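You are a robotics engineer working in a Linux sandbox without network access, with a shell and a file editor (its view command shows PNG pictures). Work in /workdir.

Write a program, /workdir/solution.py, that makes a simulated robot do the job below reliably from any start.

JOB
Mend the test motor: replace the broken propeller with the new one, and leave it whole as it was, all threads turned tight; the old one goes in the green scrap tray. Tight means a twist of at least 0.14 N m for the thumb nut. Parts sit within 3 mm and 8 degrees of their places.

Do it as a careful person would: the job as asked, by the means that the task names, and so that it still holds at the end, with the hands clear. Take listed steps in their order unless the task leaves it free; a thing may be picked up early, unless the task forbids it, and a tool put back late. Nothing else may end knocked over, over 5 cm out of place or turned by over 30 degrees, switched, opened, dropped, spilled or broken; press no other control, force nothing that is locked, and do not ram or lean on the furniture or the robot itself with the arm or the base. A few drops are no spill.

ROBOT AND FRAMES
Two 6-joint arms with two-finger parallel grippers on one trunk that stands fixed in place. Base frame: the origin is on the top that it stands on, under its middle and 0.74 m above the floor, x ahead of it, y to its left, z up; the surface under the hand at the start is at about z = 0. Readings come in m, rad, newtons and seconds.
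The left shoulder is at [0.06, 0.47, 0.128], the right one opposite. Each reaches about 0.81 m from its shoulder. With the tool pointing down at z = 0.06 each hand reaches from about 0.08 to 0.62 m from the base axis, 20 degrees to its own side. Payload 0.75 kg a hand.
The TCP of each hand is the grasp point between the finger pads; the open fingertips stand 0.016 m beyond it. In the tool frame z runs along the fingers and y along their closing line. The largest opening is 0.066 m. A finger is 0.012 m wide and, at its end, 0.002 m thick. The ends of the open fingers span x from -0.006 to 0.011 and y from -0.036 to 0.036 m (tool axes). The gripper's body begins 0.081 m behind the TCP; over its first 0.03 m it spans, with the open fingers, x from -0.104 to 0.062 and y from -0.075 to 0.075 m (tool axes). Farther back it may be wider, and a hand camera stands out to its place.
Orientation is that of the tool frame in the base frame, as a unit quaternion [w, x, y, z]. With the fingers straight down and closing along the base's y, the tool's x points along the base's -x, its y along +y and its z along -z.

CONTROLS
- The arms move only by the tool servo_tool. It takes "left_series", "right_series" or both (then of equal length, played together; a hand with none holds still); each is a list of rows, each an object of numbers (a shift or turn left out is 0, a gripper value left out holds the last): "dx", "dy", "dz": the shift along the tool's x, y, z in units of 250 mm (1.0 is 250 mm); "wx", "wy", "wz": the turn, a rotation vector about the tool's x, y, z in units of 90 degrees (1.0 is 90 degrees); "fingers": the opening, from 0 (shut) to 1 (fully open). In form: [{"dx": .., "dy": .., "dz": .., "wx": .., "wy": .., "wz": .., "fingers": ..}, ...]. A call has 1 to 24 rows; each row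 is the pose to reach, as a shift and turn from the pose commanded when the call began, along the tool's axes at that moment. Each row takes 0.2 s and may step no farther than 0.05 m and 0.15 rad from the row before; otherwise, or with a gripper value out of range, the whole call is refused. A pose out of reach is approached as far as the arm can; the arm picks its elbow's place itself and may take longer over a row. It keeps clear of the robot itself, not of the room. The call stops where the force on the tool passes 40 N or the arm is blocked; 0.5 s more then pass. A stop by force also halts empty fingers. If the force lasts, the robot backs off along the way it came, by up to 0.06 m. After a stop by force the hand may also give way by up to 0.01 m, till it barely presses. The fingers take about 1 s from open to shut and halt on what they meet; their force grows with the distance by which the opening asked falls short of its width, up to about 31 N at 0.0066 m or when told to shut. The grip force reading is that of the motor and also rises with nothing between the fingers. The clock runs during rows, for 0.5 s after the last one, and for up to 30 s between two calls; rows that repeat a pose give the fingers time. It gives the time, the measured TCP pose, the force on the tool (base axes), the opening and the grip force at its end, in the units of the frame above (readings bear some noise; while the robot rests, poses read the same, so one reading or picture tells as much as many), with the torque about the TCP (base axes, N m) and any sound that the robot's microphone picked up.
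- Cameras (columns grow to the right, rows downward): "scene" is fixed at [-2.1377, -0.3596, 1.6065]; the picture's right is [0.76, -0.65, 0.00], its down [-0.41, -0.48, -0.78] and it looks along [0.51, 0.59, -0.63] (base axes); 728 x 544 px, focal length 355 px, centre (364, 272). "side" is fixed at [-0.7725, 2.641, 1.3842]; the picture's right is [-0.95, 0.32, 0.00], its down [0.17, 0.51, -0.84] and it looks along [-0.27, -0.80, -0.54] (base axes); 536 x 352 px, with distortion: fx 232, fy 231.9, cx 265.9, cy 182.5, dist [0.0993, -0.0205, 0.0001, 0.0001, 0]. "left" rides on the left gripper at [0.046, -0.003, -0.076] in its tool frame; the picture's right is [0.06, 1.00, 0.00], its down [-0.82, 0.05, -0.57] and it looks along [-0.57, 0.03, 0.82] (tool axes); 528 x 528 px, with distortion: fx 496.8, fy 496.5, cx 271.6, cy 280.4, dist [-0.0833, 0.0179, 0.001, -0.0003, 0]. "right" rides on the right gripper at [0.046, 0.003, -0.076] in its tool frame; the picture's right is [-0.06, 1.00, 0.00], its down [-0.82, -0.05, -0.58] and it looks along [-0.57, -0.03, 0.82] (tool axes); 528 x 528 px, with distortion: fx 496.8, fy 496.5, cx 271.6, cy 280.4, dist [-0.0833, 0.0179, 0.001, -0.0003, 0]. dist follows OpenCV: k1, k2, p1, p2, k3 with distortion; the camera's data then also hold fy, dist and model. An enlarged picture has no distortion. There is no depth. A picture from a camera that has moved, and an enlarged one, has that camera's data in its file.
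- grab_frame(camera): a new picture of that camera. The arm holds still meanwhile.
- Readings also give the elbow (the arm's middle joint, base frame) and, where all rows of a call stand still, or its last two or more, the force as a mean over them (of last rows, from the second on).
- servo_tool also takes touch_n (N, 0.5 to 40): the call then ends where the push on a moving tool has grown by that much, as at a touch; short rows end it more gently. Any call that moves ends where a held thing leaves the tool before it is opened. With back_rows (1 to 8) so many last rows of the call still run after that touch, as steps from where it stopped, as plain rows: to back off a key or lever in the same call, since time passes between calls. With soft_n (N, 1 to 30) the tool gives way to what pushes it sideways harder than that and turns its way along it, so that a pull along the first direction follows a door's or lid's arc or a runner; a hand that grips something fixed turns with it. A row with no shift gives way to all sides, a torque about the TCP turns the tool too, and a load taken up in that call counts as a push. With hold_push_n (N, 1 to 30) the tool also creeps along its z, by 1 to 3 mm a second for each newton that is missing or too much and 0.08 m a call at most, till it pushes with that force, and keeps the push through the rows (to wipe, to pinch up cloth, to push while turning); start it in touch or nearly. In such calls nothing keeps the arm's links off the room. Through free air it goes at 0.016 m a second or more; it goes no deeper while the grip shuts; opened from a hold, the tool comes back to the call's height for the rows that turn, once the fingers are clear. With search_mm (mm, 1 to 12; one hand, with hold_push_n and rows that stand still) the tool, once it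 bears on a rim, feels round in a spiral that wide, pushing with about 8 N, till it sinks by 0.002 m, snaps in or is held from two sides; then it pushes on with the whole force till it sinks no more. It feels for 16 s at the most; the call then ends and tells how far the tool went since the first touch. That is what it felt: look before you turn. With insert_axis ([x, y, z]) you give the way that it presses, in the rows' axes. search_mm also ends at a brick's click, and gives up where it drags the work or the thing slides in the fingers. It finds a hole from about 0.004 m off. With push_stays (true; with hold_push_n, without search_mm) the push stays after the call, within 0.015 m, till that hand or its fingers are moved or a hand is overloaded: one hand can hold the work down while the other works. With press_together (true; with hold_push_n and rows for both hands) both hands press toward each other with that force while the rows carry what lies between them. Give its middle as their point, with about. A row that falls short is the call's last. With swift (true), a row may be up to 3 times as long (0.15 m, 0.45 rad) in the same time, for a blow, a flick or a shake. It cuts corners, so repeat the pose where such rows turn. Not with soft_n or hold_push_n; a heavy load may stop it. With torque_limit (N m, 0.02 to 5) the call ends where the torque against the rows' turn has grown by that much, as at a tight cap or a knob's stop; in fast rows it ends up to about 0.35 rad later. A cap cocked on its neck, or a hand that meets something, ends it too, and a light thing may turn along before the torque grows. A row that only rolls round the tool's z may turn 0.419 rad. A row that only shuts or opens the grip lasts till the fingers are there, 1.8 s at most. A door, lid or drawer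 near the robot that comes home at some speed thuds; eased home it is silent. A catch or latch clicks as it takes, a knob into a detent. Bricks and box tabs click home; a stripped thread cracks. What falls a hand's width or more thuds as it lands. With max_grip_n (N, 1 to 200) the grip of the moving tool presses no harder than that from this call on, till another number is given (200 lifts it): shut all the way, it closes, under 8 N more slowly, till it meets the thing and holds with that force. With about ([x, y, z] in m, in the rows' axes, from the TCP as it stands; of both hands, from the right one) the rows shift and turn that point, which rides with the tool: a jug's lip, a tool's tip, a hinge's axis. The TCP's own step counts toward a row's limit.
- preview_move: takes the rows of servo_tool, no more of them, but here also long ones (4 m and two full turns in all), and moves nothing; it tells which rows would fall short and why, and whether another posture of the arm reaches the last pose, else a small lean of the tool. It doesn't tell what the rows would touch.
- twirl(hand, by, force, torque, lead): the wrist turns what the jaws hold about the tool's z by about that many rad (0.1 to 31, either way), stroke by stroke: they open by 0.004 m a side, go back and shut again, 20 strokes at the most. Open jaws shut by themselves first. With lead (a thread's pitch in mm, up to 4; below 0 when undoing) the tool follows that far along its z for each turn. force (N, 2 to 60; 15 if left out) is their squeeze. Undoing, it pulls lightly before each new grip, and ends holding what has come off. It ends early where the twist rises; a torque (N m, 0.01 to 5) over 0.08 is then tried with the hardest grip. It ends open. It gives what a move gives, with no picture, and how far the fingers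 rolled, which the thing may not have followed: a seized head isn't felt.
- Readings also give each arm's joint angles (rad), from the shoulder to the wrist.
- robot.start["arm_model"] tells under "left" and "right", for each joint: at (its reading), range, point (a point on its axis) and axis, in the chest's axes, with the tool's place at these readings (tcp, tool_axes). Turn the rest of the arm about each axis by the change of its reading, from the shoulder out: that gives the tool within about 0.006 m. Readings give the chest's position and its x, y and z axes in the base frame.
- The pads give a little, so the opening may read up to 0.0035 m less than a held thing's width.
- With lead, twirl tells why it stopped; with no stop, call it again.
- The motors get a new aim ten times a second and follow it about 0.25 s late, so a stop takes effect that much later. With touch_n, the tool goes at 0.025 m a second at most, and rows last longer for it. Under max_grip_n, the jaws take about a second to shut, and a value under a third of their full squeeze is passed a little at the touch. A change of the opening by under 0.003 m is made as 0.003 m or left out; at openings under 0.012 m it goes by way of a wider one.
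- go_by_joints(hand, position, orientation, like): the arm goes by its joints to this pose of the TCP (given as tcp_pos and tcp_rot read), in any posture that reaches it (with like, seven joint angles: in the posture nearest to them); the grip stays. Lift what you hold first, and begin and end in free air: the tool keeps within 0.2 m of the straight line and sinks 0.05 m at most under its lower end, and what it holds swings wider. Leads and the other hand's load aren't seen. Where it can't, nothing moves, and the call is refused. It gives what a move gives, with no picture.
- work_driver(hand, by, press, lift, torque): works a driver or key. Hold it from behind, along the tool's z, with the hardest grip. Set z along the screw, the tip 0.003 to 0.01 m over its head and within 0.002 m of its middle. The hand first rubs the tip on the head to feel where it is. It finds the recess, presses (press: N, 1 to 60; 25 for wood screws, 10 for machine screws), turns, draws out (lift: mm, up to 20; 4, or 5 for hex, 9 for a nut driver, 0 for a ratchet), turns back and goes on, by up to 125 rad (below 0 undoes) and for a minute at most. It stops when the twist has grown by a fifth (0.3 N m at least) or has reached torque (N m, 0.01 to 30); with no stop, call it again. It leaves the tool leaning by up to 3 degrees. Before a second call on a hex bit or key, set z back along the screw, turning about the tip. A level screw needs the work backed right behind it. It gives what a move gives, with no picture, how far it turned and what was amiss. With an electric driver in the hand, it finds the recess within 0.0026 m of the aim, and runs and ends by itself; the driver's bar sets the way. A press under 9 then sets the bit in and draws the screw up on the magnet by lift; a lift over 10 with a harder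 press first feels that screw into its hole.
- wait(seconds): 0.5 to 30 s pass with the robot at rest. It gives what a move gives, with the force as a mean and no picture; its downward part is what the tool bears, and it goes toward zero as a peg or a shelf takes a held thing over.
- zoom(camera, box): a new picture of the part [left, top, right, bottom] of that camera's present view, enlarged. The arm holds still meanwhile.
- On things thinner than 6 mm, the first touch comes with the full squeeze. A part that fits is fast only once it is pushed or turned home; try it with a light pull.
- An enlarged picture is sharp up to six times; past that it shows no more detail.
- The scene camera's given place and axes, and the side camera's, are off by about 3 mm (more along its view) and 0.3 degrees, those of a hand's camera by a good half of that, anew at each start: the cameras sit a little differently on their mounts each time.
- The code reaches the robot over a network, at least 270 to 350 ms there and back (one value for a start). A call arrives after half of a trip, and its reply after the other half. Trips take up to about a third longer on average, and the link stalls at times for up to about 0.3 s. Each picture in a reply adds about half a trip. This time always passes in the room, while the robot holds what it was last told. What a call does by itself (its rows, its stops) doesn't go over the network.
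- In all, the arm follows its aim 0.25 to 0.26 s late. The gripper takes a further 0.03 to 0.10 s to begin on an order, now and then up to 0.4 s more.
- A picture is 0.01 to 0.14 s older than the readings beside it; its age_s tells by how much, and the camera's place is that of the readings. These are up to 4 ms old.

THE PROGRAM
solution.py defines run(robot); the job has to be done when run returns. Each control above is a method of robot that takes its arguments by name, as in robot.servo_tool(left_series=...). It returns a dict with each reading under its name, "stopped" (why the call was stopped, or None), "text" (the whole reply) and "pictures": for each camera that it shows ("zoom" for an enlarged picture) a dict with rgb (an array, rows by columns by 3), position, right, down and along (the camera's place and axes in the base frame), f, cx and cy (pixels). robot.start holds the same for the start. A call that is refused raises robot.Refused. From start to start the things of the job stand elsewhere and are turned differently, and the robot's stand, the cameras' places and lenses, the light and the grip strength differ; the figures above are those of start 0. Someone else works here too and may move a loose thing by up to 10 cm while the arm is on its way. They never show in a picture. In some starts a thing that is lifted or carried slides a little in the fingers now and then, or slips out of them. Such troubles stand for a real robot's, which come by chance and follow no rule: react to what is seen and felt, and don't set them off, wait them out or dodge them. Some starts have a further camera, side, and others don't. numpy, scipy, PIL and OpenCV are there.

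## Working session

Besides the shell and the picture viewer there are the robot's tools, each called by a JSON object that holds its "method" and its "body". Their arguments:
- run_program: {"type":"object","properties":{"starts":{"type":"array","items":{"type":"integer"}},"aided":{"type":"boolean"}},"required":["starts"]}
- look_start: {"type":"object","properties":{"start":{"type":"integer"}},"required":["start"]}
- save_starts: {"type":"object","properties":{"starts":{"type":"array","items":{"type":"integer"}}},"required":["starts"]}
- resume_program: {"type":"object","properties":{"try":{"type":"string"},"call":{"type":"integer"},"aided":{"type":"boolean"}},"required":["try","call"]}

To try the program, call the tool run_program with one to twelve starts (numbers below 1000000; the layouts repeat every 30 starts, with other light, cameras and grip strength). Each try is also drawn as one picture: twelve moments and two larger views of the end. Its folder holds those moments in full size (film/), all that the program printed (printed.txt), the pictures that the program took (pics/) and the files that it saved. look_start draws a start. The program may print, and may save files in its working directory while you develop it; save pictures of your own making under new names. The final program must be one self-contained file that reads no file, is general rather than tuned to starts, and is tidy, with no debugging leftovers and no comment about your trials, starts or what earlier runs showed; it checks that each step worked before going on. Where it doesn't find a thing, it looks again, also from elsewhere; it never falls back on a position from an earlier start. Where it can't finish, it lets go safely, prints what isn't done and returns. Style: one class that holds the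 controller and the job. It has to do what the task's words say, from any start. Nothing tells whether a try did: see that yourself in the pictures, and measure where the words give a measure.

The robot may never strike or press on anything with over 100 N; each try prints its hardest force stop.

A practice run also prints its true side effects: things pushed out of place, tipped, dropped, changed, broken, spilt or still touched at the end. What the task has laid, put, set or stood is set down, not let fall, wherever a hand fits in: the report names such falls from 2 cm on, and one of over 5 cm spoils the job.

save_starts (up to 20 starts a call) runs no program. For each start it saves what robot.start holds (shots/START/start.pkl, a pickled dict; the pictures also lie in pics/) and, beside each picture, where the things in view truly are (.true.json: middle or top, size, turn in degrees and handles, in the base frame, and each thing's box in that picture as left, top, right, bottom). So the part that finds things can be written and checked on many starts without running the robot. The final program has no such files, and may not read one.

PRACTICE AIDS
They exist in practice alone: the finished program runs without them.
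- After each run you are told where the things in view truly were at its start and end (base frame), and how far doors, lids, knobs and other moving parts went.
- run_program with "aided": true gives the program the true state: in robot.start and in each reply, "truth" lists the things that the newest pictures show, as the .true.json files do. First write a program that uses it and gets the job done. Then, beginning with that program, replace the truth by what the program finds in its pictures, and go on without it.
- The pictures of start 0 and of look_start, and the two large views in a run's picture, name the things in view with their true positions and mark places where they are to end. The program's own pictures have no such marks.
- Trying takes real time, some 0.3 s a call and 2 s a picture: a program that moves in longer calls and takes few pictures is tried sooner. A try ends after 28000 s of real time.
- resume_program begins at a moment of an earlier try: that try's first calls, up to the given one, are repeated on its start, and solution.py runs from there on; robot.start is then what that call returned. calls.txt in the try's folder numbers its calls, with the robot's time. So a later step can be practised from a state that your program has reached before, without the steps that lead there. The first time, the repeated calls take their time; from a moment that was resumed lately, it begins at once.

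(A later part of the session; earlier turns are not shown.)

```bash
cd /workdir; cat src/20_see.py src/30_parts.py
```

```text
    # --------------------------------------------------------------------- cameras

    @staticmethod
    def camera_pose(picture):
        axes = np.array([picture["right"], picture["down"], picture["along"]], float)
        return np.array(picture["position"], float), square_up(axes.T)

    def look(self, hand):
        """A new picture, with the camera's believed pose and the channels that edges are sought in."""
        view = dict(self.robot.grab_frame(camera=hand)["pictures"][hand])
        self.prepare(view, hand)
        if hand not in self.calibrated and self.gap(hand) > FULL_GAP - 0.0005:
            self.calibrate_mount(view)
        return view

    def prepare(self, view, hand):
        rgb = cv2.GaussianBlur(view["rgb"].astype(np.float32), (0, 0), 0.7)
        pale = rgb[::4, ::4].reshape(-1, 3) + 1
        pale = pale[pale.min(1) > 0.6 * pale.max(1)]
        rgb *= 160 / np.median(pale[pale.sum(1) >= np.percentile(pale.sum(1), 60)], 0)   # the bench becomes grey
        r, g, b = np.moveaxis(rgb, 2, 0)
        view["smooth"] = rgb
        view["channels"] = np.dstack([(r + g + b) / 3, r - b, r - g,
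                                      60 * np.log((b + 6) / (r + 6)), 70 * np.log((g + 6) / (b + 6))])
        view["hand"], view["gap"] = hand, self.gap(hand)
        view["read"] = chain(self.camera_pose(view), invert(self.given_mount[hand]))
        view["pose"] = chain(self.corrected(hand, view["read"], self.read_joints(hand)), self.mount[hand])
        view["cover"] = self.hand_cover(view)
        return view

    @staticmethod
    def project(view, camera, points):
        """Pixels of points that are given in the same frame as the camera's pose."""
        p = (np.asarray(points) - camera[0]) @ camera[1]
        x, y = (p[..., i] / np.maximum(p[..., 2], 1e-3) for i in (0, 1))
        k1, k2, p1, p2, k3 = view.get("dist", np.zeros(5))
        r2 = np.minimum(x * x + y * y, 1.5)
        gain = 1 + r2 * (k1 + r2 * (k2 + r2 * k3))
        x, y = x * gain + 2 * p1 * x * y + p2 * (r2 + 2 * x * x), y * gain + p1 * (r2 + 2 * y * y) + 2 * p2 * x * y
        return np.stack([view["f"] * x + view["cx"], view.get("fy", view["f"]) * y + view["cy"]], -1) - 0.5

    @staticmethod
    def on_level(view, pixels, z):
        """Where the sight lines through these pixels meet the level z."""
        lens = np.array([[view["f"], 0, view["cx"]], [0, view.get("fy", view["f"]), view["cy"]], [0, 0, 1]])
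        flat = cv2.undistortPoints(np.reshape(pixels, (-1, 1, 2)) + 0.5, lens,
                                   np.array(view.get("dist", np.zeros(5)), float)).reshape(-1, 2)
        place, axes = view["pose"]
        rays = np.c_[flat, np.ones(len(flat))] @ axes.T
        return place + rays * ((z - place[2]) / np.minimum(rays[:, 2:], -0.05))

    def paint(self, mask, view, camera, points, value, grow):
        """Fill the outline of a convex body, widened by some pixels."""
        pixels = np.clip(self.project(view, camera, points), -3000, 3000)
        hull = cv2.convexHull(np.round(pixels).astype(np.int32))
        cv2.fillConvexPoly(mask, hull, value)
        cv2.polylines(mask, [hull], True, value, 2 * grow + 1)

    def hand_cover(self, view, grow=5):
        """A mask that is 9 where the fingers, and what they hold, are in the picture."""
        hand, mask = view["hand"], np.zeros(view["rgb"].shape[:2], np.uint8)
        outline = np.array([[9, 0, 16], [-2.2, 0, 16], [-13, 0, -55], [9, 2, 16], [14, 50, -38], [-5, 50, -60]]) * 1e-3
        for side in (-1, 1):
            points = (outline + [0, view["gap"] / 2, 0]) * [1, side, 1]
            self.paint(mask, view, self.mount[hand], points, 9, grow)
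        if self.held[hand]:
            for points in self.hulls(self.held[hand]):
                self.paint(mask, view, chain(invert(self.grip[hand]), self.mount[hand]), points, 9, grow + 3)
        return mask

    # ----------------------------------------------------------------- edge fitting

    @staticmethod
    def edge(points, along, rising, channel, layer):
        """Rows of an edge model: a point, the edge's way, the way in which the channel rises, and its layer."""
        n = len(points)
        return np.c_[points, np.broadcast_to(along, (n, 3)), np.broadcast_to(rising, (n, 3)),
                     np.full(n, channel), np.broadcast_to(layer, n)]

    def arc(self, eye, radius, z, rising, channel, layer, far=False, share=0.85, count=16):
        """The half of a level circle that faces the eye (or the far half); rising is (outward, upward)."""
        half = np.arccos(min(0.95, radius / np.hypot(*eye[:2])))
        middle, half = np.arctan2(eye[1], eye[0]) + far * np.pi, (np.pi - half if far else half)
        a = middle + np.linspace(-half, half, count) * share
        out = np.c_[np.cos(a), np.sin(a), 0 * a]
        return self.edge(out * radius + UP * z, np.cross(UP, out), out * rising[0] + UP * rising[1], channel, layer)

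    def flanks(self, eye, radii, heights, sign, channel, layer, count=20):
        """The outline of a turned body; with sign 1 the channel is higher on the body."""
        z = np.linspace(heights[0], heights[-1], count + 2)[1:-1]
        r, slope = np.interp(z, heights, radii), np.interp(z, heights, np.gradient(radii, heights))
        cosine = (r + slope * (eye[2] - z)) / np.hypot(*eye[:2])
        rows = []
        for side in (-1, 1):
            a = np.arctan2(eye[1], eye[0]) + side * np.arccos(np.clip(cosine, -1, 1))
            out = np.c_[np.cos(a), np.sin(a), 0 * a]
            points, normal = out * r[:, None] + z[:, None] * UP, out - slope[:, None] * UP
            rows.append(self.edge(points, unit(np.cross(normal, points - eye)), -sign * normal, channel,
                                  np.where(np.abs(cosine) < 0.98, layer, -1)))
        return np.vstack(rows)

    def find_edges(self, view, camera, edges, cover, reach):
        """For each model point: is it in sight, the edge found across it, the way across, and its weight."""
        pixels = self.project(view, camera, edges[:, :3])
        along = unit(self.project(view, camera, edges[:, :3] + 1e-4 * edges[:, 3:6]) - pixels)
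        rising = self.project(view, camera, edges[:, :3] + 1e-4 * edges[:, 6:9]) - pixels
        across = along[:, ::-1] * [-1, 1]
        across *= np.where((across * rising).sum(1) < 0, -1, 1)[:, None]
        size = np.array(cover.shape[::-1])
        u, v = np.clip(np.round(pixels).astype(int), 0, size - 1).T
        seen = ((pixels > 4) & (pixels < size - 4)).all(1) & (cover[v, u] <= edges[:, 10])
        steps, index = np.arange(-reach - 1.5, reach + 1.6, 0.5), np.arange(len(edges))
        profile = np.zeros((len(edges), len(steps)), np.float32)
        for channel in np.unique(edges[:, 9]).astype(int):
            own, image = edges[:, 9] == channel, np.ascontiguousarray(view["channels"][..., channel])
            for aside in (-2, -1, 0, 1, 2):
                at = ((pixels + aside * along)[own, None] + steps[:, None] * across[own, None]).astype(np.float32)
                profile[own] += cv2.remap(image, at[..., 0], at[..., 1], cv2.INTER_LINEAR,
                                          borderMode=cv2.BORDER_REPLICATE) / 5
        slope, steps = profile[:, 2:] - profile[:, :-2], steps[1:-1]
        peak = (slope[:, 1:-1] >= slope[:, :-2]) & (slope[:, 1:-1] > slope[:, 2:])
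        best = np.argmax(np.where(peak, slope[:, 1:-1] * np.exp(-0.5 * (steps[1:-1] / reach) ** 2), -1), 1)
        a, b, c = (slope[index, best + i] for i in range(3))
        offset = steps[best + 1] + 0.25 * np.clip((a - c) / np.minimum(a - 2 * b + c, -1e-6), -2, 2)
        weight = np.where(seen & peak[index, best] & (b > 2), np.minimum(b / 10, 1), 0)
        return seen, pixels + offset[:, None] * across, across, weight

    def fit(self, view, camera, model, pivot, spread, reaches, slack=0.4):
        """Fit the camera's pose in a body's frame to the picture.

        model(camera) gives the body's edges and the mask of what covers them; spread is the
        doubt of the first guess, as shifts and turns about the pivot, and slack that of the model,
        in pixels. Returns the pose, the number of edge points that agree with it, and the number in sight.
        """
        step, prior = np.zeros(6), np.diag((0.4 / np.asarray(spread)) ** 2)
        for reach in reaches:
            here = nudge(camera, step, pivot)
            edges, cover = model(here)
            seen, found, across, weight = self.find_edges(view, here, edges, cover, reach)

            def misses(trial):
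                return ((self.project(view, nudge(camera, trial, pivot), edges[:, :3]) - found) * across).sum(1)

            miss = misses(step)
            jacobian = np.array([(misses(step + d) - miss) / 1e-5 for d in np.eye(6) * 1e-5]).T
            for _ in range(5):
                w = weight / (1 + (miss / max(slack, reach / 5)) ** 2)
                step = step - np.linalg.solve(jacobian.T @ (w[:, None] * jacobian) + prior,
                                              jacobian.T @ (w * miss) + prior @ step)
                miss = misses(step)
        view["fit"] = (found - 0 * across, seen, weight, miss, cover, self.project(view, nudge(camera, step, pivot), edges[:, :3]))  # DEV
        return nudge(camera, step, pivot), int(((weight > 0) & (np.abs(miss) < 3 * slack)).sum()), int(seen.sum())

    def calibrate_mount(self, view):
        """Find how the camera sits on its hand, from the open fingers in its picture."""
        rows = []
        for k, (a, b) in enumerate(FINGER_LINES):
            share = np.linspace(*[(0.15, 0.85, 8), (0.08, 0.8, 14), (0.08, 0.6, 14)][k % 3])[:, None]
            rising = [1, 0, 1] if k % 3 == 2 else [0, -np.sign(a[1]), 0]
            rows.append(self.edge(a + share * (b - a), unit(b - a), rising, GREY, 0))
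        hand, model = view["hand"], (np.vstack(rows), np.zeros(view["rgb"].shape[:2], np.uint8))
        mount, good, _ = self.fit(view, self.mount[hand], lambda _: model, self.mount[hand][0],
                                  [0.002, 0.002, 0.003] + [0.003] * 3, (18, 12, 8, 4, 2.5))
        if good >= 58:
            self.mount[hand] = mount
            self.calibrated.add(hand)
            self.prepare(view, hand)
        print('   mount', hand, good, np.round(mount[0] * 1000, 2))  # DEV

    # ------------------------------------------------------------------- the stand

    def slab_edges(self, eye, slab, sign, layer, count):
        """The outline of a bevelled slab; a side that is seen at a grazing angle gives no clean edge."""
        rows = []
        for k in range(4):
            out = turn(UP * k * np.pi / 2)[:, 0]
            depth, width, (low, high, bevel) = slab[k % 2], slab[1 - k % 2], slab[2:]
            slant = (eye @ out - depth) / (eye[2] - high)
            centre = np.array([depth - bevel, low + bevel if slant > 0 else high - bevel])
            normal = unit(centre - [eye @ out, eye[2]])[::-1] * [-1, 1]
            rim = centre + bevel * normal
            along = np.cross(UP, out)
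            points = rim[0] * out + rim[1] * UP + np.linspace(-1, 1, count)[:, None] * (width - 0.004) * along
            rows.append(self.edge(points, along, sign * (normal[0] * out + normal[1] * UP), GREY,
                                  -1 if slab is BASE and -0.02 < slant < 0.45 else layer))
        return np.vstack(rows)

    def stand_model(self, view, camera):
        eye, cover = camera[0], np.zeros(view["rgb"].shape[:2], np.uint8)
        edges = [self.slab_edges(eye, BASE, 1, 0, 28), self.slab_edges(eye, FLANGE, -1, 1, 14),
                 self.arc(eye, BELL_R, BELL_LOW, (0, -1), ORANGE, 2),
                 self.arc(eye, BELL_R, BELL_HIGH, (0, 1), ORANGE, 2),
                 self.arc(eye, PLATE_R, PLATE_LOW, (0, -1), ORANGE, 3)]
        bodies = [(corners(0.028, 0.028, 0.06, 0.064), 1), (corners(0.016, 0.016, 0.018, 0.06), 1),
                  (np.vstack([ring(BELL_R, 0.064), ring(BELL_R, BELL_HIGH)]), 2),
                  (corners(0.008, 0.005, 0.06, 0.09) + [0.034, 0, 0], 2),
                  (np.vstack([ring(PLATE_R, PLATE_LOW), ring(PLATE_R, PLATE_HIGH)]), 3),
                  (corners(0.008, 0.008, 0.05, 0.072) - [0.026, 0, 0], 4)]
        if self.on_shaft:
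            bodies.append((corners(0.012, 0.115, 0.114, 0.124), 4))
        if "cone" in self.on_shaft:
            edges += [self.arc(eye, CONE_R[0], CONE_SEAT, (0, 1), RED, 5),
                      self.flanks(eye, CONE_R, CONE_Z + CONE_SEAT, 1, RED, 5)]
            bodies.append((np.vstack([ring(r, z + CONE_SEAT) for r, z in zip(CONE_R, CONE_Z)]), 5))
        for points, layer in bodies:
            self.paint(cover, view, camera, points, layer, 3)
        return np.vstack(edges), np.maximum(cover, view["cover"])

    def stand_hulls(self):
        """Convex bodies that together enclose the stand and what is on its shaft."""
        bodies = [corners(*BASE[:4]), corners(0.036, 0.03, 0.018, 0.075), corners(0.014, 0.008, 0.06, 0.09) + [0.036, 0, 0],
                  np.vstack([ring(0.022, 0.06), ring(0.022, 0.115), ring(0.014, 0.145), ring(SHAFT_R, SHAFT_TOP)])]
        if self.on_shaft:
            bodies.append(corners(0.014, BLADE, 0.113, 0.125))
        if "cone" in self.on_shaft:
            bodies.append(self.hulls("cone")[0] + UP * CONE_SEAT)
        return bodies

    def fit_stand(self, view, camera, spread, reaches):
        return self.fit(view, camera, lambda here: self.stand_model(view, here), UP * 0.12,
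                        [spread[0]] * 3 + [spread[1]] * 3, reaches)

    def search_stand(self, view, camera):
        """Fit the stand from a rough guess, by trying several leans about the propeller's hub."""
        best = (None, 0, 1)
        for lean in [(0, 0)] + [(a, b) for a in (-0.07, 0, 0.07) for b in (-0.07, 0, 0.07) if a or b]:
            guess = nudge(camera, np.r_[0, 0, 0, lean, 0], UP * 0.15)
            fitted = self.fit_stand(view, guess, (0.02, 0.1), (24, 16, 10, 6, 4, 2.5))
            best = max(best, fitted, key=lambda f: f[1])
            if best[1] > 0.85 * best[2] and best[1] > 120:
                break
        return best

    def accept(self, view, camera):
        """Take the camera's pose, as fitted in the stand's frame, as the truth."""
        hand, view["pose"] = view["hand"], (camera[0] + self.stand, camera[1])
        self.learn_error(hand, view["read"], chain(view["pose"], invert(self.mount[hand])))

    def track(self, view):
        """Correct the hand's pose by the stand in this picture; False if it is not clearly seen."""
        guess = (view["pose"][0] - self.stand, view["pose"][1])
        camera, good, seen = self.fit_stand(view, guess, (0.003, 0.01), (12, 7, 4, 2.5))
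        print('   track', good, seen, np.round(gap_between(guess, camera) * [1e3, 1e3, 1e3, 57.3, 57.3, 57.3], 2))  # DEV
        if good < 40 or good < 0.6 * seen:
            return False
        self.accept(view, camera)
        return True

    @staticmethod
    def blobs(mask, least):
        """The pixels (column, row) of each connected patch of at least that size, the largest first."""
        count, labels, stats, _ = cv2.connectedComponentsWithStats(mask.astype(np.uint8))
        order = [k for k in 1 + np.argsort(-stats[1:, 4]) if stats[k, 4] >= least]
        return [np.argwhere(labels == k)[:, ::-1].astype(float) for k in order]

    def find_stand(self, view):
        """Find the stand by its red cone, and calibrate the hand on it."""
        red = cv2.morphologyEx(self.colour(view["smooth"], "cone").astype(np.uint8), cv2.MORPH_CLOSE, np.ones((7, 7)))
        for blob in self.blobs(red, 2000)[:2]:
            foot = self.on_level(view, blob.mean(0), CONE_SEAT + 0.02)[0] * [1, 1, 0]
            camera, good, seen = self.search_stand(view, (view["pose"][0] - foot, view["pose"][1]))
            print('   find_stand', foot, good, seen)  # DEV
            if good > 110 and good > 0.75 * seen:
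                if self.stand is None:
                    self.stand = foot
                self.accept(view, camera)
                return True
        return False


    # ------------------------------------------------------------------- the parts

    @staticmethod
    def colour(rgb, name):
        """Which pixels have the colour of that thing."""
        r, g, b = np.moveaxis(rgb + 2, -1, 0)
        if name == "cone":
            return (g < 0.52 * r) & (b < 0.55 * r) & (r > 30)
        if name == "nut":
            return (b < 0.52 * g) & (g > 0.66 * r) & (g < 0.95 * r) & (r > 30)
        if name == "washer":
            return (b > 1.6 * r) & (b > 1.3 * g) & (b > 25)
        if name == "tray":
            return (g > 1.3 * r) & (g > 1.2 * b) & (g > 25)
        return (b < 0.74 * r) & (g > 0.6 * r) & (g < 0.92 * r) & (b > 0.5 * g) & (r > 35)

    @staticmethod
    def hulls(name):
        """Convex bodies that together enclose a part."""
        if name == "cone":
            return [np.vstack([ring(r, z) for r, z in zip(CONE_R, CONE_Z)])]
        bodies = [np.vstack([ring(RADIUS[name], 0), ring(RADIUS[name], HEIGHT[name])])]
        if name in PROPELLERS:
            bodies += [corners(0.015, 0.011, 0.002, 0.01) + [x, 0, 0] for x in np.linspace(-0.1, 0.1, 9)]
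        return bodies

    def part_edges(self, name, eye):
        channel, radius, top = CHANNEL[name], RADIUS[name], HEIGHT[name]
        if name == "cone":
            return np.vstack([self.arc(eye, radius, 0, (-0.5, 1), RED, 0, count=24),
                              self.flanks(eye, CONE_R, CONE_Z, 1, RED, 0)])
        out = ring(1, 0, 48)
        if name not in PROPELLERS:              # in a ratio of colours, blur draws the outline in a little
            radius -= 0.001 * np.linalg.norm(eye)
        rim, wall = out, out[out @ eye > 2 * radius]
        if name in PROPELLERS:                  # a hub shows only in outline, between its blades
            rim, wall = (a[np.abs(a[:, 0]) < 0.62] for a in (out[out @ eye < 2 * radius], wall))
        circles = ((rim, radius, top, -1), (wall, radius, NECK * (name == "nut"), -1), (out[::2], BORE_R, top, 1))
        return np.vstack([self.edge(a * r + UP * z, np.cross(UP, a), sign * a, channel, 0) for a, r, z, sign in circles])

    def fit_part(self, view, name, pose, spread, cover=None, share=0.75):
        """A part's pose as fitted to the picture from a guess, or None if it is not there."""
        cover = view["cover"] if cover is None else cover
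        camera, pivot = chain(invert(pose), view["pose"]), UP * min(HEIGHT[name], 0.012)
        scale = 0.001 * view["f"] / np.linalg.norm(camera[0] - pivot)       # pixels to a millimetre
        reaches = np.maximum(np.array([2.5, 1.8, 1.2, 0.8, 0.5]) * scale, 2.5)
        camera, good, seen = self.fit(view, camera, lambda here: (self.part_edges(name, here[0]), cover),
                                      pivot, spread, reaches, slack=0.35 + 0.07 * scale)
        print('   fit_part', name, good, seen)  # DEV
        return chain(view["pose"], invert(camera)) if good >= 26 and good > share * seen else None

    def fit_grip(self, view):
        """Measure how the held part sits in the fingers; False if it is not clearly seen."""
        hand = view["hand"]
        name, tool = self.held[hand], chain(view["pose"], invert(self.mount[hand]))
        guess, none = chain(tool, self.grip[hand]), np.zeros_like(view["cover"])
        guesses = [guess]
        if name in ("nut", "washer"):
            for blob in self.blobs(self.colour(view["smooth"], name), 5000)[:1]:
                middle = self.on_level(view, blob.mean(0), guess[0][2] + 0.7 * HEIGHT[name])[0]
                guesses.insert(0, (np.r_[middle[:2], guess[0][2]], guess[1]))
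        guesses += [(guess[0] + tool[1][:, 0] * x, guess[1]) for x in (-0.003, 0.003, -0.006, 0.006)]
        for guess in guesses:
            pose = self.fit_part(view, name, guess, [0.002, 0.002, 0.002, 0.05, 0.05, 1e-4], none)
            if pose:
                self.grip[hand] = chain(invert(tool), pose)
                view["cover"] = self.hand_cover(view)
                return True
        return False

    def plan(self, view, z):
        """The picture laid on the level z, cell by cell of the bench's map, and which cells are in sight."""
        place, cover = view["pose"][0], view["cover"].copy()
        for points in self.stand_hulls():
            self.paint(cover, view, (place - self.stand, view["pose"][1]), points, 9, 6)
        u, v = np.moveaxis(self.project(view, view["pose"], np.dstack([BENCH, np.full(BENCH.shape[:2], z)])), 2, 0)
        u, v = u.astype(np.float32), v.astype(np.float32)
        seen = cv2.remap(cover, u, v, cv2.INTER_NEAREST, borderValue=9) == 0
        seen &= np.linalg.norm(BENCH - place[:2], axis=2) < 1.4 * (place[2] - z)
        return cv2.remap(view["smooth"], u, v, cv2.INTER_LINEAR) * seen[..., None], seen

    def map_bench(self, view):
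        """Note which cells in sight are not bare bench."""
        bare, sight = True, True
        for z in (0.0, 0.02):
            rgb, seen = self.plan(view, z)
            bare, sight = bare & (rgb.min(2) > 0.78 * rgb.max(2)) & (rgb.max(2) > 58), sight & seen
        taken = cv2.morphologyEx((~bare & sight).astype(np.uint8), cv2.MORPH_OPEN, np.ones((4, 4))) > 0
        self.taken[sight] = taken[sight]

    def guesses(self, view, name, level):
        """Rough poses of what looks like that part, standing at that level."""
        if name not in PROPELLERS:
            rgb, _ = self.plan(view, level + min(0.8 * HEIGHT[name], 0.02))
            least = 0.45 * np.pi * (RADIUS[name] / CELL) ** 2
            patches = [BENCH[tuple(blob[:, ::-1].astype(int).T)] for blob in self.blobs(self.colour(rgb, name), least)]
            return [(np.r_[patch.mean(0), level], np.eye(3)) for patch in patches if len(patch) < 9 * least]
        rgb, _ = self.plan(view, level + HEIGHT[name])
        wood, orange = self.colour(rgb, name), rgb[..., 0] - rgb[..., 2]
        radius = np.hypot(*np.mgrid[-7:8, -7:8]) * CELL
        around = cv2.erode(orange * wood, ((radius > 0.0058) & (radius < 0.0095)).astype(np.uint8))
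        score, found = np.where(around > 15, around - cv2.blur(orange, (3, 3)), 0), []
        while score.max() > 5 and len(found) < 4:
            hub = BENCH[np.unravel_index(score.argmax(), score.shape)]
            away = (BENCH - hub) @ [1, 1j]
            blades = away[wood & (np.abs(away) > 0.02) & (np.abs(away) < 0.07)]
            if len(blades) > 150:
                found.append((np.r_[hub, level], turn(UP * np.angle((blades ** 2).sum()) / 2)))
            score[np.abs(away) < 0.012] = 0
        return found

    def find_part(self, view, name, near):
        """The part that is nearest to a place on the bench, as fitted to the picture; None if it is not seen."""
        for guess in sorted(self.guesses(view, name, near[2]), key=lambda g: np.linalg.norm(g[0] - near)):
            pose = self.fit_part(view, name, guess, [0.005, 0.005, 0.002, 0.002, 0.002, 1e-4], share=0.6)
            if pose:
                return pose[0], guess[1]
        return None

    def find_tray(self, view):
        """The pose of the rectangle that best matches the green in sight, and whether the picture pins it down."""
        rgb, seen = self.plan(view, TRAY[2])
        green = self.colour(rgb, "tray")
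        if green.sum() < 600:
            return None, False
        votes, best = (2.0 * green - seen).astype(np.float32), (-np.inf, None)
        pivot, box = np.argwhere(green).mean(0)[::-1], tuple(int(n) for n in TRAY[1::-1] / CELL)
        for angle in np.arange(-45, 46):
            spin = cv2.getRotationMatrix2D(tuple(pivot), -float(angle), 1)
            sums = cv2.boxFilter(cv2.warpAffine(votes, spin, votes.shape[::-1]), -1, box, normalize=False,
                                 borderType=cv2.BORDER_CONSTANT)
            cell = cv2.invertAffineTransform(spin) @ np.r_[np.argwhere(sums > sums.max() - 10).mean(0)[::-1], 1]
            pose = np.r_[BENCH[0, 0] + cell[::-1] * CELL, 0], turn(UP * np.radians(angle))
            best = max(best, (sums.max(), pose), key=lambda b: b[0])
        x, y = np.moveaxis(np.abs((BENCH - best[1][0][:2]) @ best[1][1][:2, :2]) - TRAY[:2] / 2, 2, 0)
        end = seen & ~green & (x > 0) & (x < 0.015) & (y < 0)
        print('   tray', np.round(best[1][0], 4), np.degrees(turn_of(best[1][1]))[2], best[0], green.sum(), end.sum())  # DEV
        return best[1], best[0] > max(3000, 0.8 * green.sum()) and end.sum() > 250
```

```bash
cd /workdir; cat src/40_bench.py src/50_shaft.py src/60_job.py src/90_dev.py
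```

```text
    # ----------------------------------------------------------- work on the bench

    def obstacles(self):
        """Points (x, y, height) of the stand and of all that lies on the bench."""
        cells = BENCH[::3, ::3][self.taken[::3, ::3]]
        base = np.mgrid[-1:1:16j, -1:1:16j].reshape(2, -1).T * BASE[:2]
        stand = [np.c_[base, np.full(len(base), BASE[3])], ring(0.036, 0.07), ring(0.022, SHAFT_TOP)]
        if self.on_shaft:
            stand.append(np.linspace([-0.012, -BLADE, 0.125], [-0.012, BLADE, 0.125], 30))
        return np.vstack([np.c_[cells, np.full(len(cells), 0.036)], np.vstack(stand) + self.stand])

    @staticmethod
    def opening(name):
        return min(2 * RADIUS[name] + 0.021, FULL_GAP)

    def room(self, points, place, yaw, name):
        """By how much the open hand, down at a part, and the part itself clear these points."""
        x, y, height = ((points - place) @ turn(UP * yaw)).T
        reach = self.opening(name) / 2 + 0.002 + np.clip(0.92 * height, 0, 0.05)
        fingers = np.maximum(np.abs(x) - 0.016, np.abs(y) - reach)
        body = np.where(height > 0.085, np.max([-0.065 - x, x - 0.107, np.abs(y) - 0.08], 0), 1)
        part = np.maximum(np.abs(x) - (BLADE if name in PROPELLERS else RADIUS[name]), np.abs(y) - RADIUS[name])
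        return np.where(height > -0.005, np.min([fingers, body, part], 0), 1).min()

    def free_place(self, name):
        """A free place for a part: before the stand, and for the old propeller within both hands' reach."""
        relay = name == "old"
        wish = self.stand + ([-0.17, 0.105, 0] if relay else [-0.17, -0.02, 0])
        spots = np.mgrid[0.12:0.45:0.005, -0.52:wish[1] + (0.06 if relay else 0.035):0.005, 0:1].reshape(3, -1).T
        spots, points = spots[np.argsort(np.linalg.norm(spots - wish, axis=1))], self.obstacles()
        for margin in (0.014, 0.008, 0.003):
            for spot in spots:
                if self.room(points, spot, 0, name) > margin and all(
                        self.reaches(hand, (spot + offset, DOWN)) for hand in ("right", "left")[:1 + relay]
                        for offset in ([-0.008, 0, 0.02], [0.008, 0, 0.11])):
                    return spot
        raise RuntimeError(f"there is no room for the {TITLE[name]}")

    def view_of(self, hand, place, height=0.2):
        """Go to where the hand's camera looks down on a place and take a picture; None if it is out of reach."""
        poses = [self.highest(hand, np.r_[place[0] - back, place[1], height], DOWN)
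                 for back in (0.04, 0.02, 0, -0.02, 0.07, 0.11)]
        if not any(poses):
            return None
        self.travel(hand, max(filter(None, poses), key=lambda pose: min(pose[0][2], height - 0.03)))
        view = self.look(hand)
        self.map_bench(view)
        return view

    def seek(self, hand, name):
        """Look for a loose part where it was last, then all round there."""
        last = self.place[name]
        around = [(0, 0), (-0.08, 0), (0, -0.12), (0, 0.12), (0.12, 0), (-0.1, -0.14), (-0.1, 0.14),
                  (0.12, -0.14), (0.12, 0.14), (0, -0.26), (0, 0.26)]
        for offset in around:
            view = self.view_of(hand, last + np.r_[offset, 0])
            pose = view and self.find_part(view, name, last)
            if pose:
                self.place[name] = pose[0]
                return pose
        raise RuntimeError(f"the {TITLE[name]} is nowhere to be seen")

    def grasp_for(self, hand, name, pose):
        """The hand's pose for taking a part: across a propeller's hub, else at the turn that has most room."""
        points = self.obstacles()
        points = points[(points[:, 2] != 0.036) | (np.hypot(*(points - pose[0])[:, :2].T) > 2.4 * RADIUS[name])]
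        if name in PROPELLERS:
            yaws = [turn_of(pose[1])[2]]
        else:
            yaws = sorted(np.radians([0, 30, -30, 60, -60, 90, -90, 135, 180]),
                          key=lambda yaw: -min(self.room(points, pose[0], yaw, name), 0.004))
        for yaw in yaws:
            grasp = chain((pose[0], turn(UP * yaw)), invert(GRIP))
            if self.reaches(hand, grasp) and self.room(points[points[:, 2] != 0.036], pose[0], yaw, "washer") > 0:
                return grasp
        raise RuntimeError(f"the {hand} hand cannot get at the {TITLE[name]}")

    def holds(self, hand, name):
        return abs(self.gap(hand) - 2 * RADIUS[name] + 0.001) < 0.004

    def take(self, hand, name):
        """Shut the fingers on a part."""
        self.set_gap(hand, 0, max_grip_n=200)
        if not self.holds(hand, name):
            raise RuntimeError(f"the fingers missed the {TITLE[name]}")
        self.held[hand], self.grip[hand] = name, GRIP

    def let_go(self, hand, gap):
        self.set_gap(hand, gap)
        self.held[hand] = None

    def pick(self, hand, name):
        """Find a loose part and take it up."""
        pose = self.seek(hand, name)
        hover = max(HEIGHT[name] + 0.008, 0.036)
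        self.travel(hand, raised(self.grasp_for(hand, name, pose), hover), gap=self.opening(name))
        pose = self.find_part(self.look(hand), name, pose[0])
        if not pose:
            raise RuntimeError(f"the {TITLE[name]} is not where it was")
        self.place[name], grasp = pose[0], self.grasp_for(hand, name, pose)
        if np.hypot(*(grasp[0] - self.pose(hand)[0])[:2]) > 0.02:
            raise RuntimeError(f"the {TITLE[name]} has been moved")
        self.follow(hand, self.line(hand, [raised(grasp, hover - 0.01), raised(grasp, 0.004)], 0.04), touch_n=12)
        pose = self.fit_part(self.look(hand), name, pose, [0.003, 0.003, 0.002, 0.002, 0.002, 1e-4], share=0.6)
        if not pose:
            raise RuntimeError(f"the {TITLE[name]} is not between the fingers")
        self.settle(hand, (pose[0] - grasp[1] @ GRIP[0], grasp[1]), sideways=0.0015, upward=0.001, tries=5)
        self.take(hand, name)
        if self.shift(hand, np.arange(1, 6)[:, None] * 0.006 * UP):
            raise RuntimeError(f"the {TITLE[name]} did not come up")

    def set_down(self, hand, pose, gap):
        """Lower the held part to this pose till it touches, let go and rise."""
        goal = chain(pose, invert(self.grip[hand]))
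        self.move(hand, raised(goal, 0.06))
        self.move(hand, raised(goal, 0.014), speed=0.08)
        self.shift(hand, np.arange(1, 9)[:, None] * -0.0035 * UP, touch_n=6)
        foot = chain(self.pose(hand), self.grip[hand])[0]
        if foot[2] > pose[0][2] + 0.007:
            self.shift(hand, np.arange(1, 7)[:, None] * -0.0035 * UP, touch_n=8)
            foot = chain(self.pose(hand), self.grip[hand])[0]
        if foot[2] > pose[0][2] + 0.012:
            raise RuntimeError(f"something is under the {TITLE[self.held[hand]]}")
        self.place[self.held[hand]] = np.r_[foot[:2], pose[0][2]]
        self.let_go(hand, gap)
        self.move(hand, raised(self.pose(hand), 0.06), speed=0.08)

    def park(self, name):
        """Stand the right hand's part on a free place, which is looked at first."""
        for _ in range(4):
            spot = self.free_place(name)
            self.travel("right", self.highest("right", spot + UP * CARRY, DOWN))
            view = self.look("right")
            self.fit_grip(view)
            self.map_bench(view)
            if self.room(self.obstacles(), spot, 0, name) > 0.002:
                break
        else:
            raise RuntimeError(f"there is no room for the {TITLE[name]}")
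        self.grip["right"] = self.grip["right"][0], DOWN
        self.set_down("right", (spot, np.eye(3)), self.opening(name))
        self.taken |= np.linalg.norm(BENCH - self.place[name][:2], axis=2) < RADIUS[name]

    def locate_tray(self):
        """Look at the tray with the left hand, from where it is thought to be."""
        for offset in ((0, 0), (0, 0), (-0.05, 0), (0, 0.1), (0, -0.1), (0.08, 0)):
            view = self.view_of("left", self.place["tray"] + np.r_[offset, 0] - [0.13, 0, 0], 0.26)
            pose, sure = self.find_tray(view) if view else (None, False)
            if pose:
                self.place["tray"] = pose[0]
            if sure:
                return pose, view
        raise RuntimeError("the scrap tray is nowhere to be seen")

    def lay_in_tray(self):
        pose, view = self.locate_tray()
        self.fit_grip(view)
        self.grip["left"] = self.grip["left"][0], DOWN
        self.travel("left", raised(chain(pose, invert(self.grip["left"])), 0.09))
        self.set_down("left", raised(pose, 0.004), 2 * RADIUS["old"] + 0.007)

    # ------------------------------------------------------------ work on the shaft

    def watch(self):
        """A picture from the right hand, with the hand's pose corrected by the stand and the held part measured."""
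        view = self.look("right")
        view["grip"] = bool(self.held["right"]) and self.fit_grip(view)
        view["tracked"] = self.track(view)
        return view

    def on_axis(self, name, z):
        """A part's pose on the shaft, with its foot at that height."""
        return self.stand + UP * z, turn(UP * -np.pi / 2 * (name in PROPELLERS))

    def face_stand(self, axes, gap=None):
        """Come before the stand and make sure of the hand's pose there."""
        for offset in ([-0.05, 0, 0.195], [-0.08, 0, 0.195], [-0.07, -0.04, 0.195]):
            self.travel("right", (self.stand + offset, axes), gap)
            if self.watch()["tracked"]:
                return
        raise RuntimeError("the test stand is not clearly seen")

    def close_in(self, name, z, grip=GRIP):
        """Bring the open fingers round a part on the shaft."""
        goal = chain(self.on_axis(name, z), invert(grip))
        self.face_stand(DOWN, self.opening(name))
        above = np.r_[goal[0][:2], CARRY], goal[1]
        self.move("right", above, raised(goal, 0.018), speed=0.08)
        self.watch()
        self.move("right", raised(goal, 0.002), speed=0.04)
        self.watch()
        self.settle("right", goal)

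    def draw_off(self, name):
        """Pull the held part straight up, clear of the shaft."""
        rise = SHAFT_TOP + 0.012 - chain(self.pose("right"), self.grip["right"])[0][2]
        stopped = self.shift("right", np.linspace(0, rise, int(rise / 0.005) + 2)[1:, None] * UP)
        if stopped or chain(self.pose("right"), self.grip["right"])[0][2] < SHAFT_TOP + 0.002:
            raise RuntimeError(f"the {TITLE[name]} did not come off")
        self.on_shaft.remove(name)

    def stroke(self, to, aim, gap, step=0.41, **options):
        """Set the fingers, then roll the wrist to that angle while the TCP is eased towards the aim."""
        place, axes = self.pose("right")
        by, shift = to - self.read_joints("right")[5], axes.T @ np.clip(aim - place, -0.004, 0.004) * 0.7
        shares = np.linspace(0, 1, int(abs(by) / step) + 2)
        rows = [dict(self.row((shift * share, np.eye(3))), wz=float(by * share / (np.pi / 2)),
                     fingers=gap / FULL_GAP) for share in shares]
        return self.call("servo_tool", right_series=rows, **options)["stopped"]

    def unscrew(self):
        """Turn the nut off its thread, stroke by stroke; it ends in the fingers."""
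        grip = np.array([0, 0, 0.0205]), DOWN
        self.close_in("nut", SEAT["nut"], grip)
        foot, lead = SEAT["nut"], PITCH * SWEEP / np.pi
        for count in range(1, 15):
            self.stroke(SWEEP, self.stand + UP * (foot + grip[0][2]), 0.038)
            foot = min(foot + lead, SEAT["nut"] + THREAD + 0.001)
            self.stroke(-SWEEP, self.pose("right")[0] + UP * lead, 0, max_grip_n=200)
            if not self.holds("right", "nut"):
                raise RuntimeError("the fingers missed the thumb nut")
            if count * lead > THREAD:
                before = self.pose("right")[0][2]
                self.shift("right", [UP * 0.004, UP * 0.008])
                if self.pose("right")[0][2] > before + 0.003:
                    self.held["right"], self.grip["right"] = "nut", grip
                    return
                self.shift("right", [UP * -0.004, UP * -0.008])
        raise RuntimeError("the thumb nut does not come off its thread")

    def take_off(self, name):
        if name == "nut":
            self.unscrew()
        else:
            self.close_in(name, SEAT[name])
            self.take("right", name)
        self.draw_off(name)

    def over_shaft(self, name):
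        """Hold the part just above the shaft's tip, true to its axis."""
        self.face_stand(DOWN)
        self.move("right", chain(self.on_axis(name, SHAFT_TOP + 0.013), invert(self.grip["right"])), speed=0.08)
        self.watch()
        goal = chain(self.on_axis(name, SHAFT_TOP + 0.005), invert(self.grip["right"]))
        self.settle("right", goal, upward=0.002)

    def foot(self):
        return chain(self.pose("right"), self.grip["right"])[0][2]

    def press(self, force, **options):
        return self.call("servo_tool", right_series=[{}] * 3, hold_push_n=force, **options)

    # --------------------------------------------------------------------- the job

    def rest_left(self):
        place = self.pose("left")[0]
        if place[1] < 0.3:
            self.travel("left", (np.array([0.22, 0.32, 0.27]), DOWN), FULL_GAP)

    def survey(self):
        """Find the test stand, calibrate the right hand on it, and map the bench before it."""
        self.rest_left()
        for x, y in ((0.24, -0.09), (0.22, -0.15), (0.24, -0.03), (0.2, -0.09), (0.3, -0.12), (0.24, -0.24)):
            self.move("right", (np.array([x, y, 0.25]), DOWN), gap=FULL_GAP)
            if self.find_stand(self.look("right")):
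                break
        else:
            raise RuntimeError("the test stand is nowhere to be seen")
        for aside in (-0.16, 0.03):
            self.view_of("right", np.array([0.21, self.stand[1] + aside, 0]), 0.22)
        self.place["new"] = self.stand + [-0.06, -0.2, PEG_LEVEL]
        self.place["tray"] = self.stand + [-0.04, 0.23, 0]

    def calibrate_left(self):
        for offset in ([-0.15, 0.12, 0.2], [-0.12, 0.15, 0.2], [-0.17, 0.09, 0.18]):
            pose = self.highest("left", self.stand + offset, upright(np.arctan2(-offset[1], -offset[0])))
            self.travel("left", pose, FULL_GAP)
            view = self.look("left")
            camera, good, seen = self.search_stand(view, (view["pose"][0] - self.stand, view["pose"][1]))
            print('   left', good, seen)  # DEV
            if good > 70 and good > 0.75 * seen:
                return self.accept(view, camera)
        raise RuntimeError("the left hand does not see the test stand")


import pickle, time, os
np.set_printoptions(precision=2, suppress=True, linewidth=200)
class Dev(MotorRepair):
    log = []
    def call(self, name, **a):
        r = super().call(name, **a)
        self.ncall = getattr(self, 'ncall', 0) + 1
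        h = a.get('hand') or ('left' if 'left_series' in a else 'right')
        p, R = self.pose(h); tail = ' | '.join(r['text'].split('chest axes')[-1].strip().split('\n')[1:])
        n = len(a.get(h + '_series', [])); o = {k: v for k, v in a.items() if 'series' not in k and k != 'hand'}
        s = self.stand if self.stand is not None else np.zeros(3)
        print(f"#{self.ncall} [{r['clock']:.0f}] {name[:5]} {h[0]}{n} {o or ''} p={np.round((p - s) * 1000, 1)} r={np.round(np.degrees(turn_of(R @ DOWN.T)), 1)} F={r[h + '_contact_force']} Tz={r[h + '_torque'][2]} gap={r[h + '_finger_gap'] * 1000:.1f} gf={r[h + '_grasp_force']} j7={r[h + '_joint angles'][6]} {tail}")
        return r
    def look(self, hand):
        self.ncall = getattr(self, 'ncall', 0) + 1
        real = self.robot; log = self.log; me = self
        class Spy:
            def grab_frame(s, camera):
                r = real.grab_frame(camera=camera)
                raw = dict(r['pictures'][camera]); raw['png'] = cv2.imencode('.png', raw.pop('rgb'), [cv2.IMWRITE_PNG_COMPRESSION, 1])[1]
                log.append(dict(pic=raw, hand=hand, tag=str(me.ncall), state=pickle.dumps(me.state()), truth=r.get('truth')))
                print(f'#{me.ncall} look {len(log) - 1}')
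                return r
        self.robot = Spy()
        try: return super().look(hand)
        finally: self.robot = real
    def fit_grip(self, view):
        ok = super().fit_grip(view); h = view['hand']; g = self.grip[h]
        print('   grip', ok, self.held[h], g[0] * 1000, 'lean', np.degrees(g[1][:2, 2]), 'yaw', np.degrees(np.arctan2(g[1][1, 0], -g[1][0, 0])).round(1))
        self.truth(TITLE[self.held[h]])
        return ok
    def zoom(self, hand, box):
        r = self.robot.zoom(camera=hand, box=box); self.ncall += 1
        self.log.append(dict(pic=dict(r['pictures']['zoom']), hand=hand, tag=str(self.ncall), state=pickle.dumps(self.state()), truth=r.get('truth')))
    def state(self):
        d = {k: v for k, v in self.__dict__.items() if k not in ('robot', 'now')}
        d['taken'] = np.packbits(self.taken)
        d['now'] = {k: v for k, v in self.now.items() if k not in ('pictures', 'text', 'truth')}
        return d
    def mark(self, name):
        pickle.dump(self.state(), open(f'state_{name}.pkl', 'wb')); print('MARK', name, 'call', self.ncall)
    def truth(self, *names):
        for t in (self.log[-1]['truth'] or []):
            if any(n in t['name'] for n in names): print('   TRUTH', t['name'], t.get('centre'), 'yaw', t.get('yaw'), 'tilt', t.get('tilt'), t.get('foot_top_z'))
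    @classmethod
    def load(cls, robot, path, index=None):
        d = pickle.load(open(path, 'rb'))
        s = cls.__new__(cls); s.__dict__.update(d if index is None else pickle.loads(d[index]['state'])); s.robot = robot
        s.taken = np.unpackbits(s.taken)[:BENCH[..., 0].size].reshape(BENCH.shape[:2]) > 0
        s.now.update({k: v for k, v in robot.start.items() if k != 'pictures'}); return s
    def save(self):
        pickle.dump(self.log, open('log.pkl', 'wb'))
def run(robot):
    import traceback
    try:
        experiment(robot)
    except Exception:
        print(traceback.format_exc())
    pickle.dump(Dev.log, open('log.pkl', 'wb'))
```

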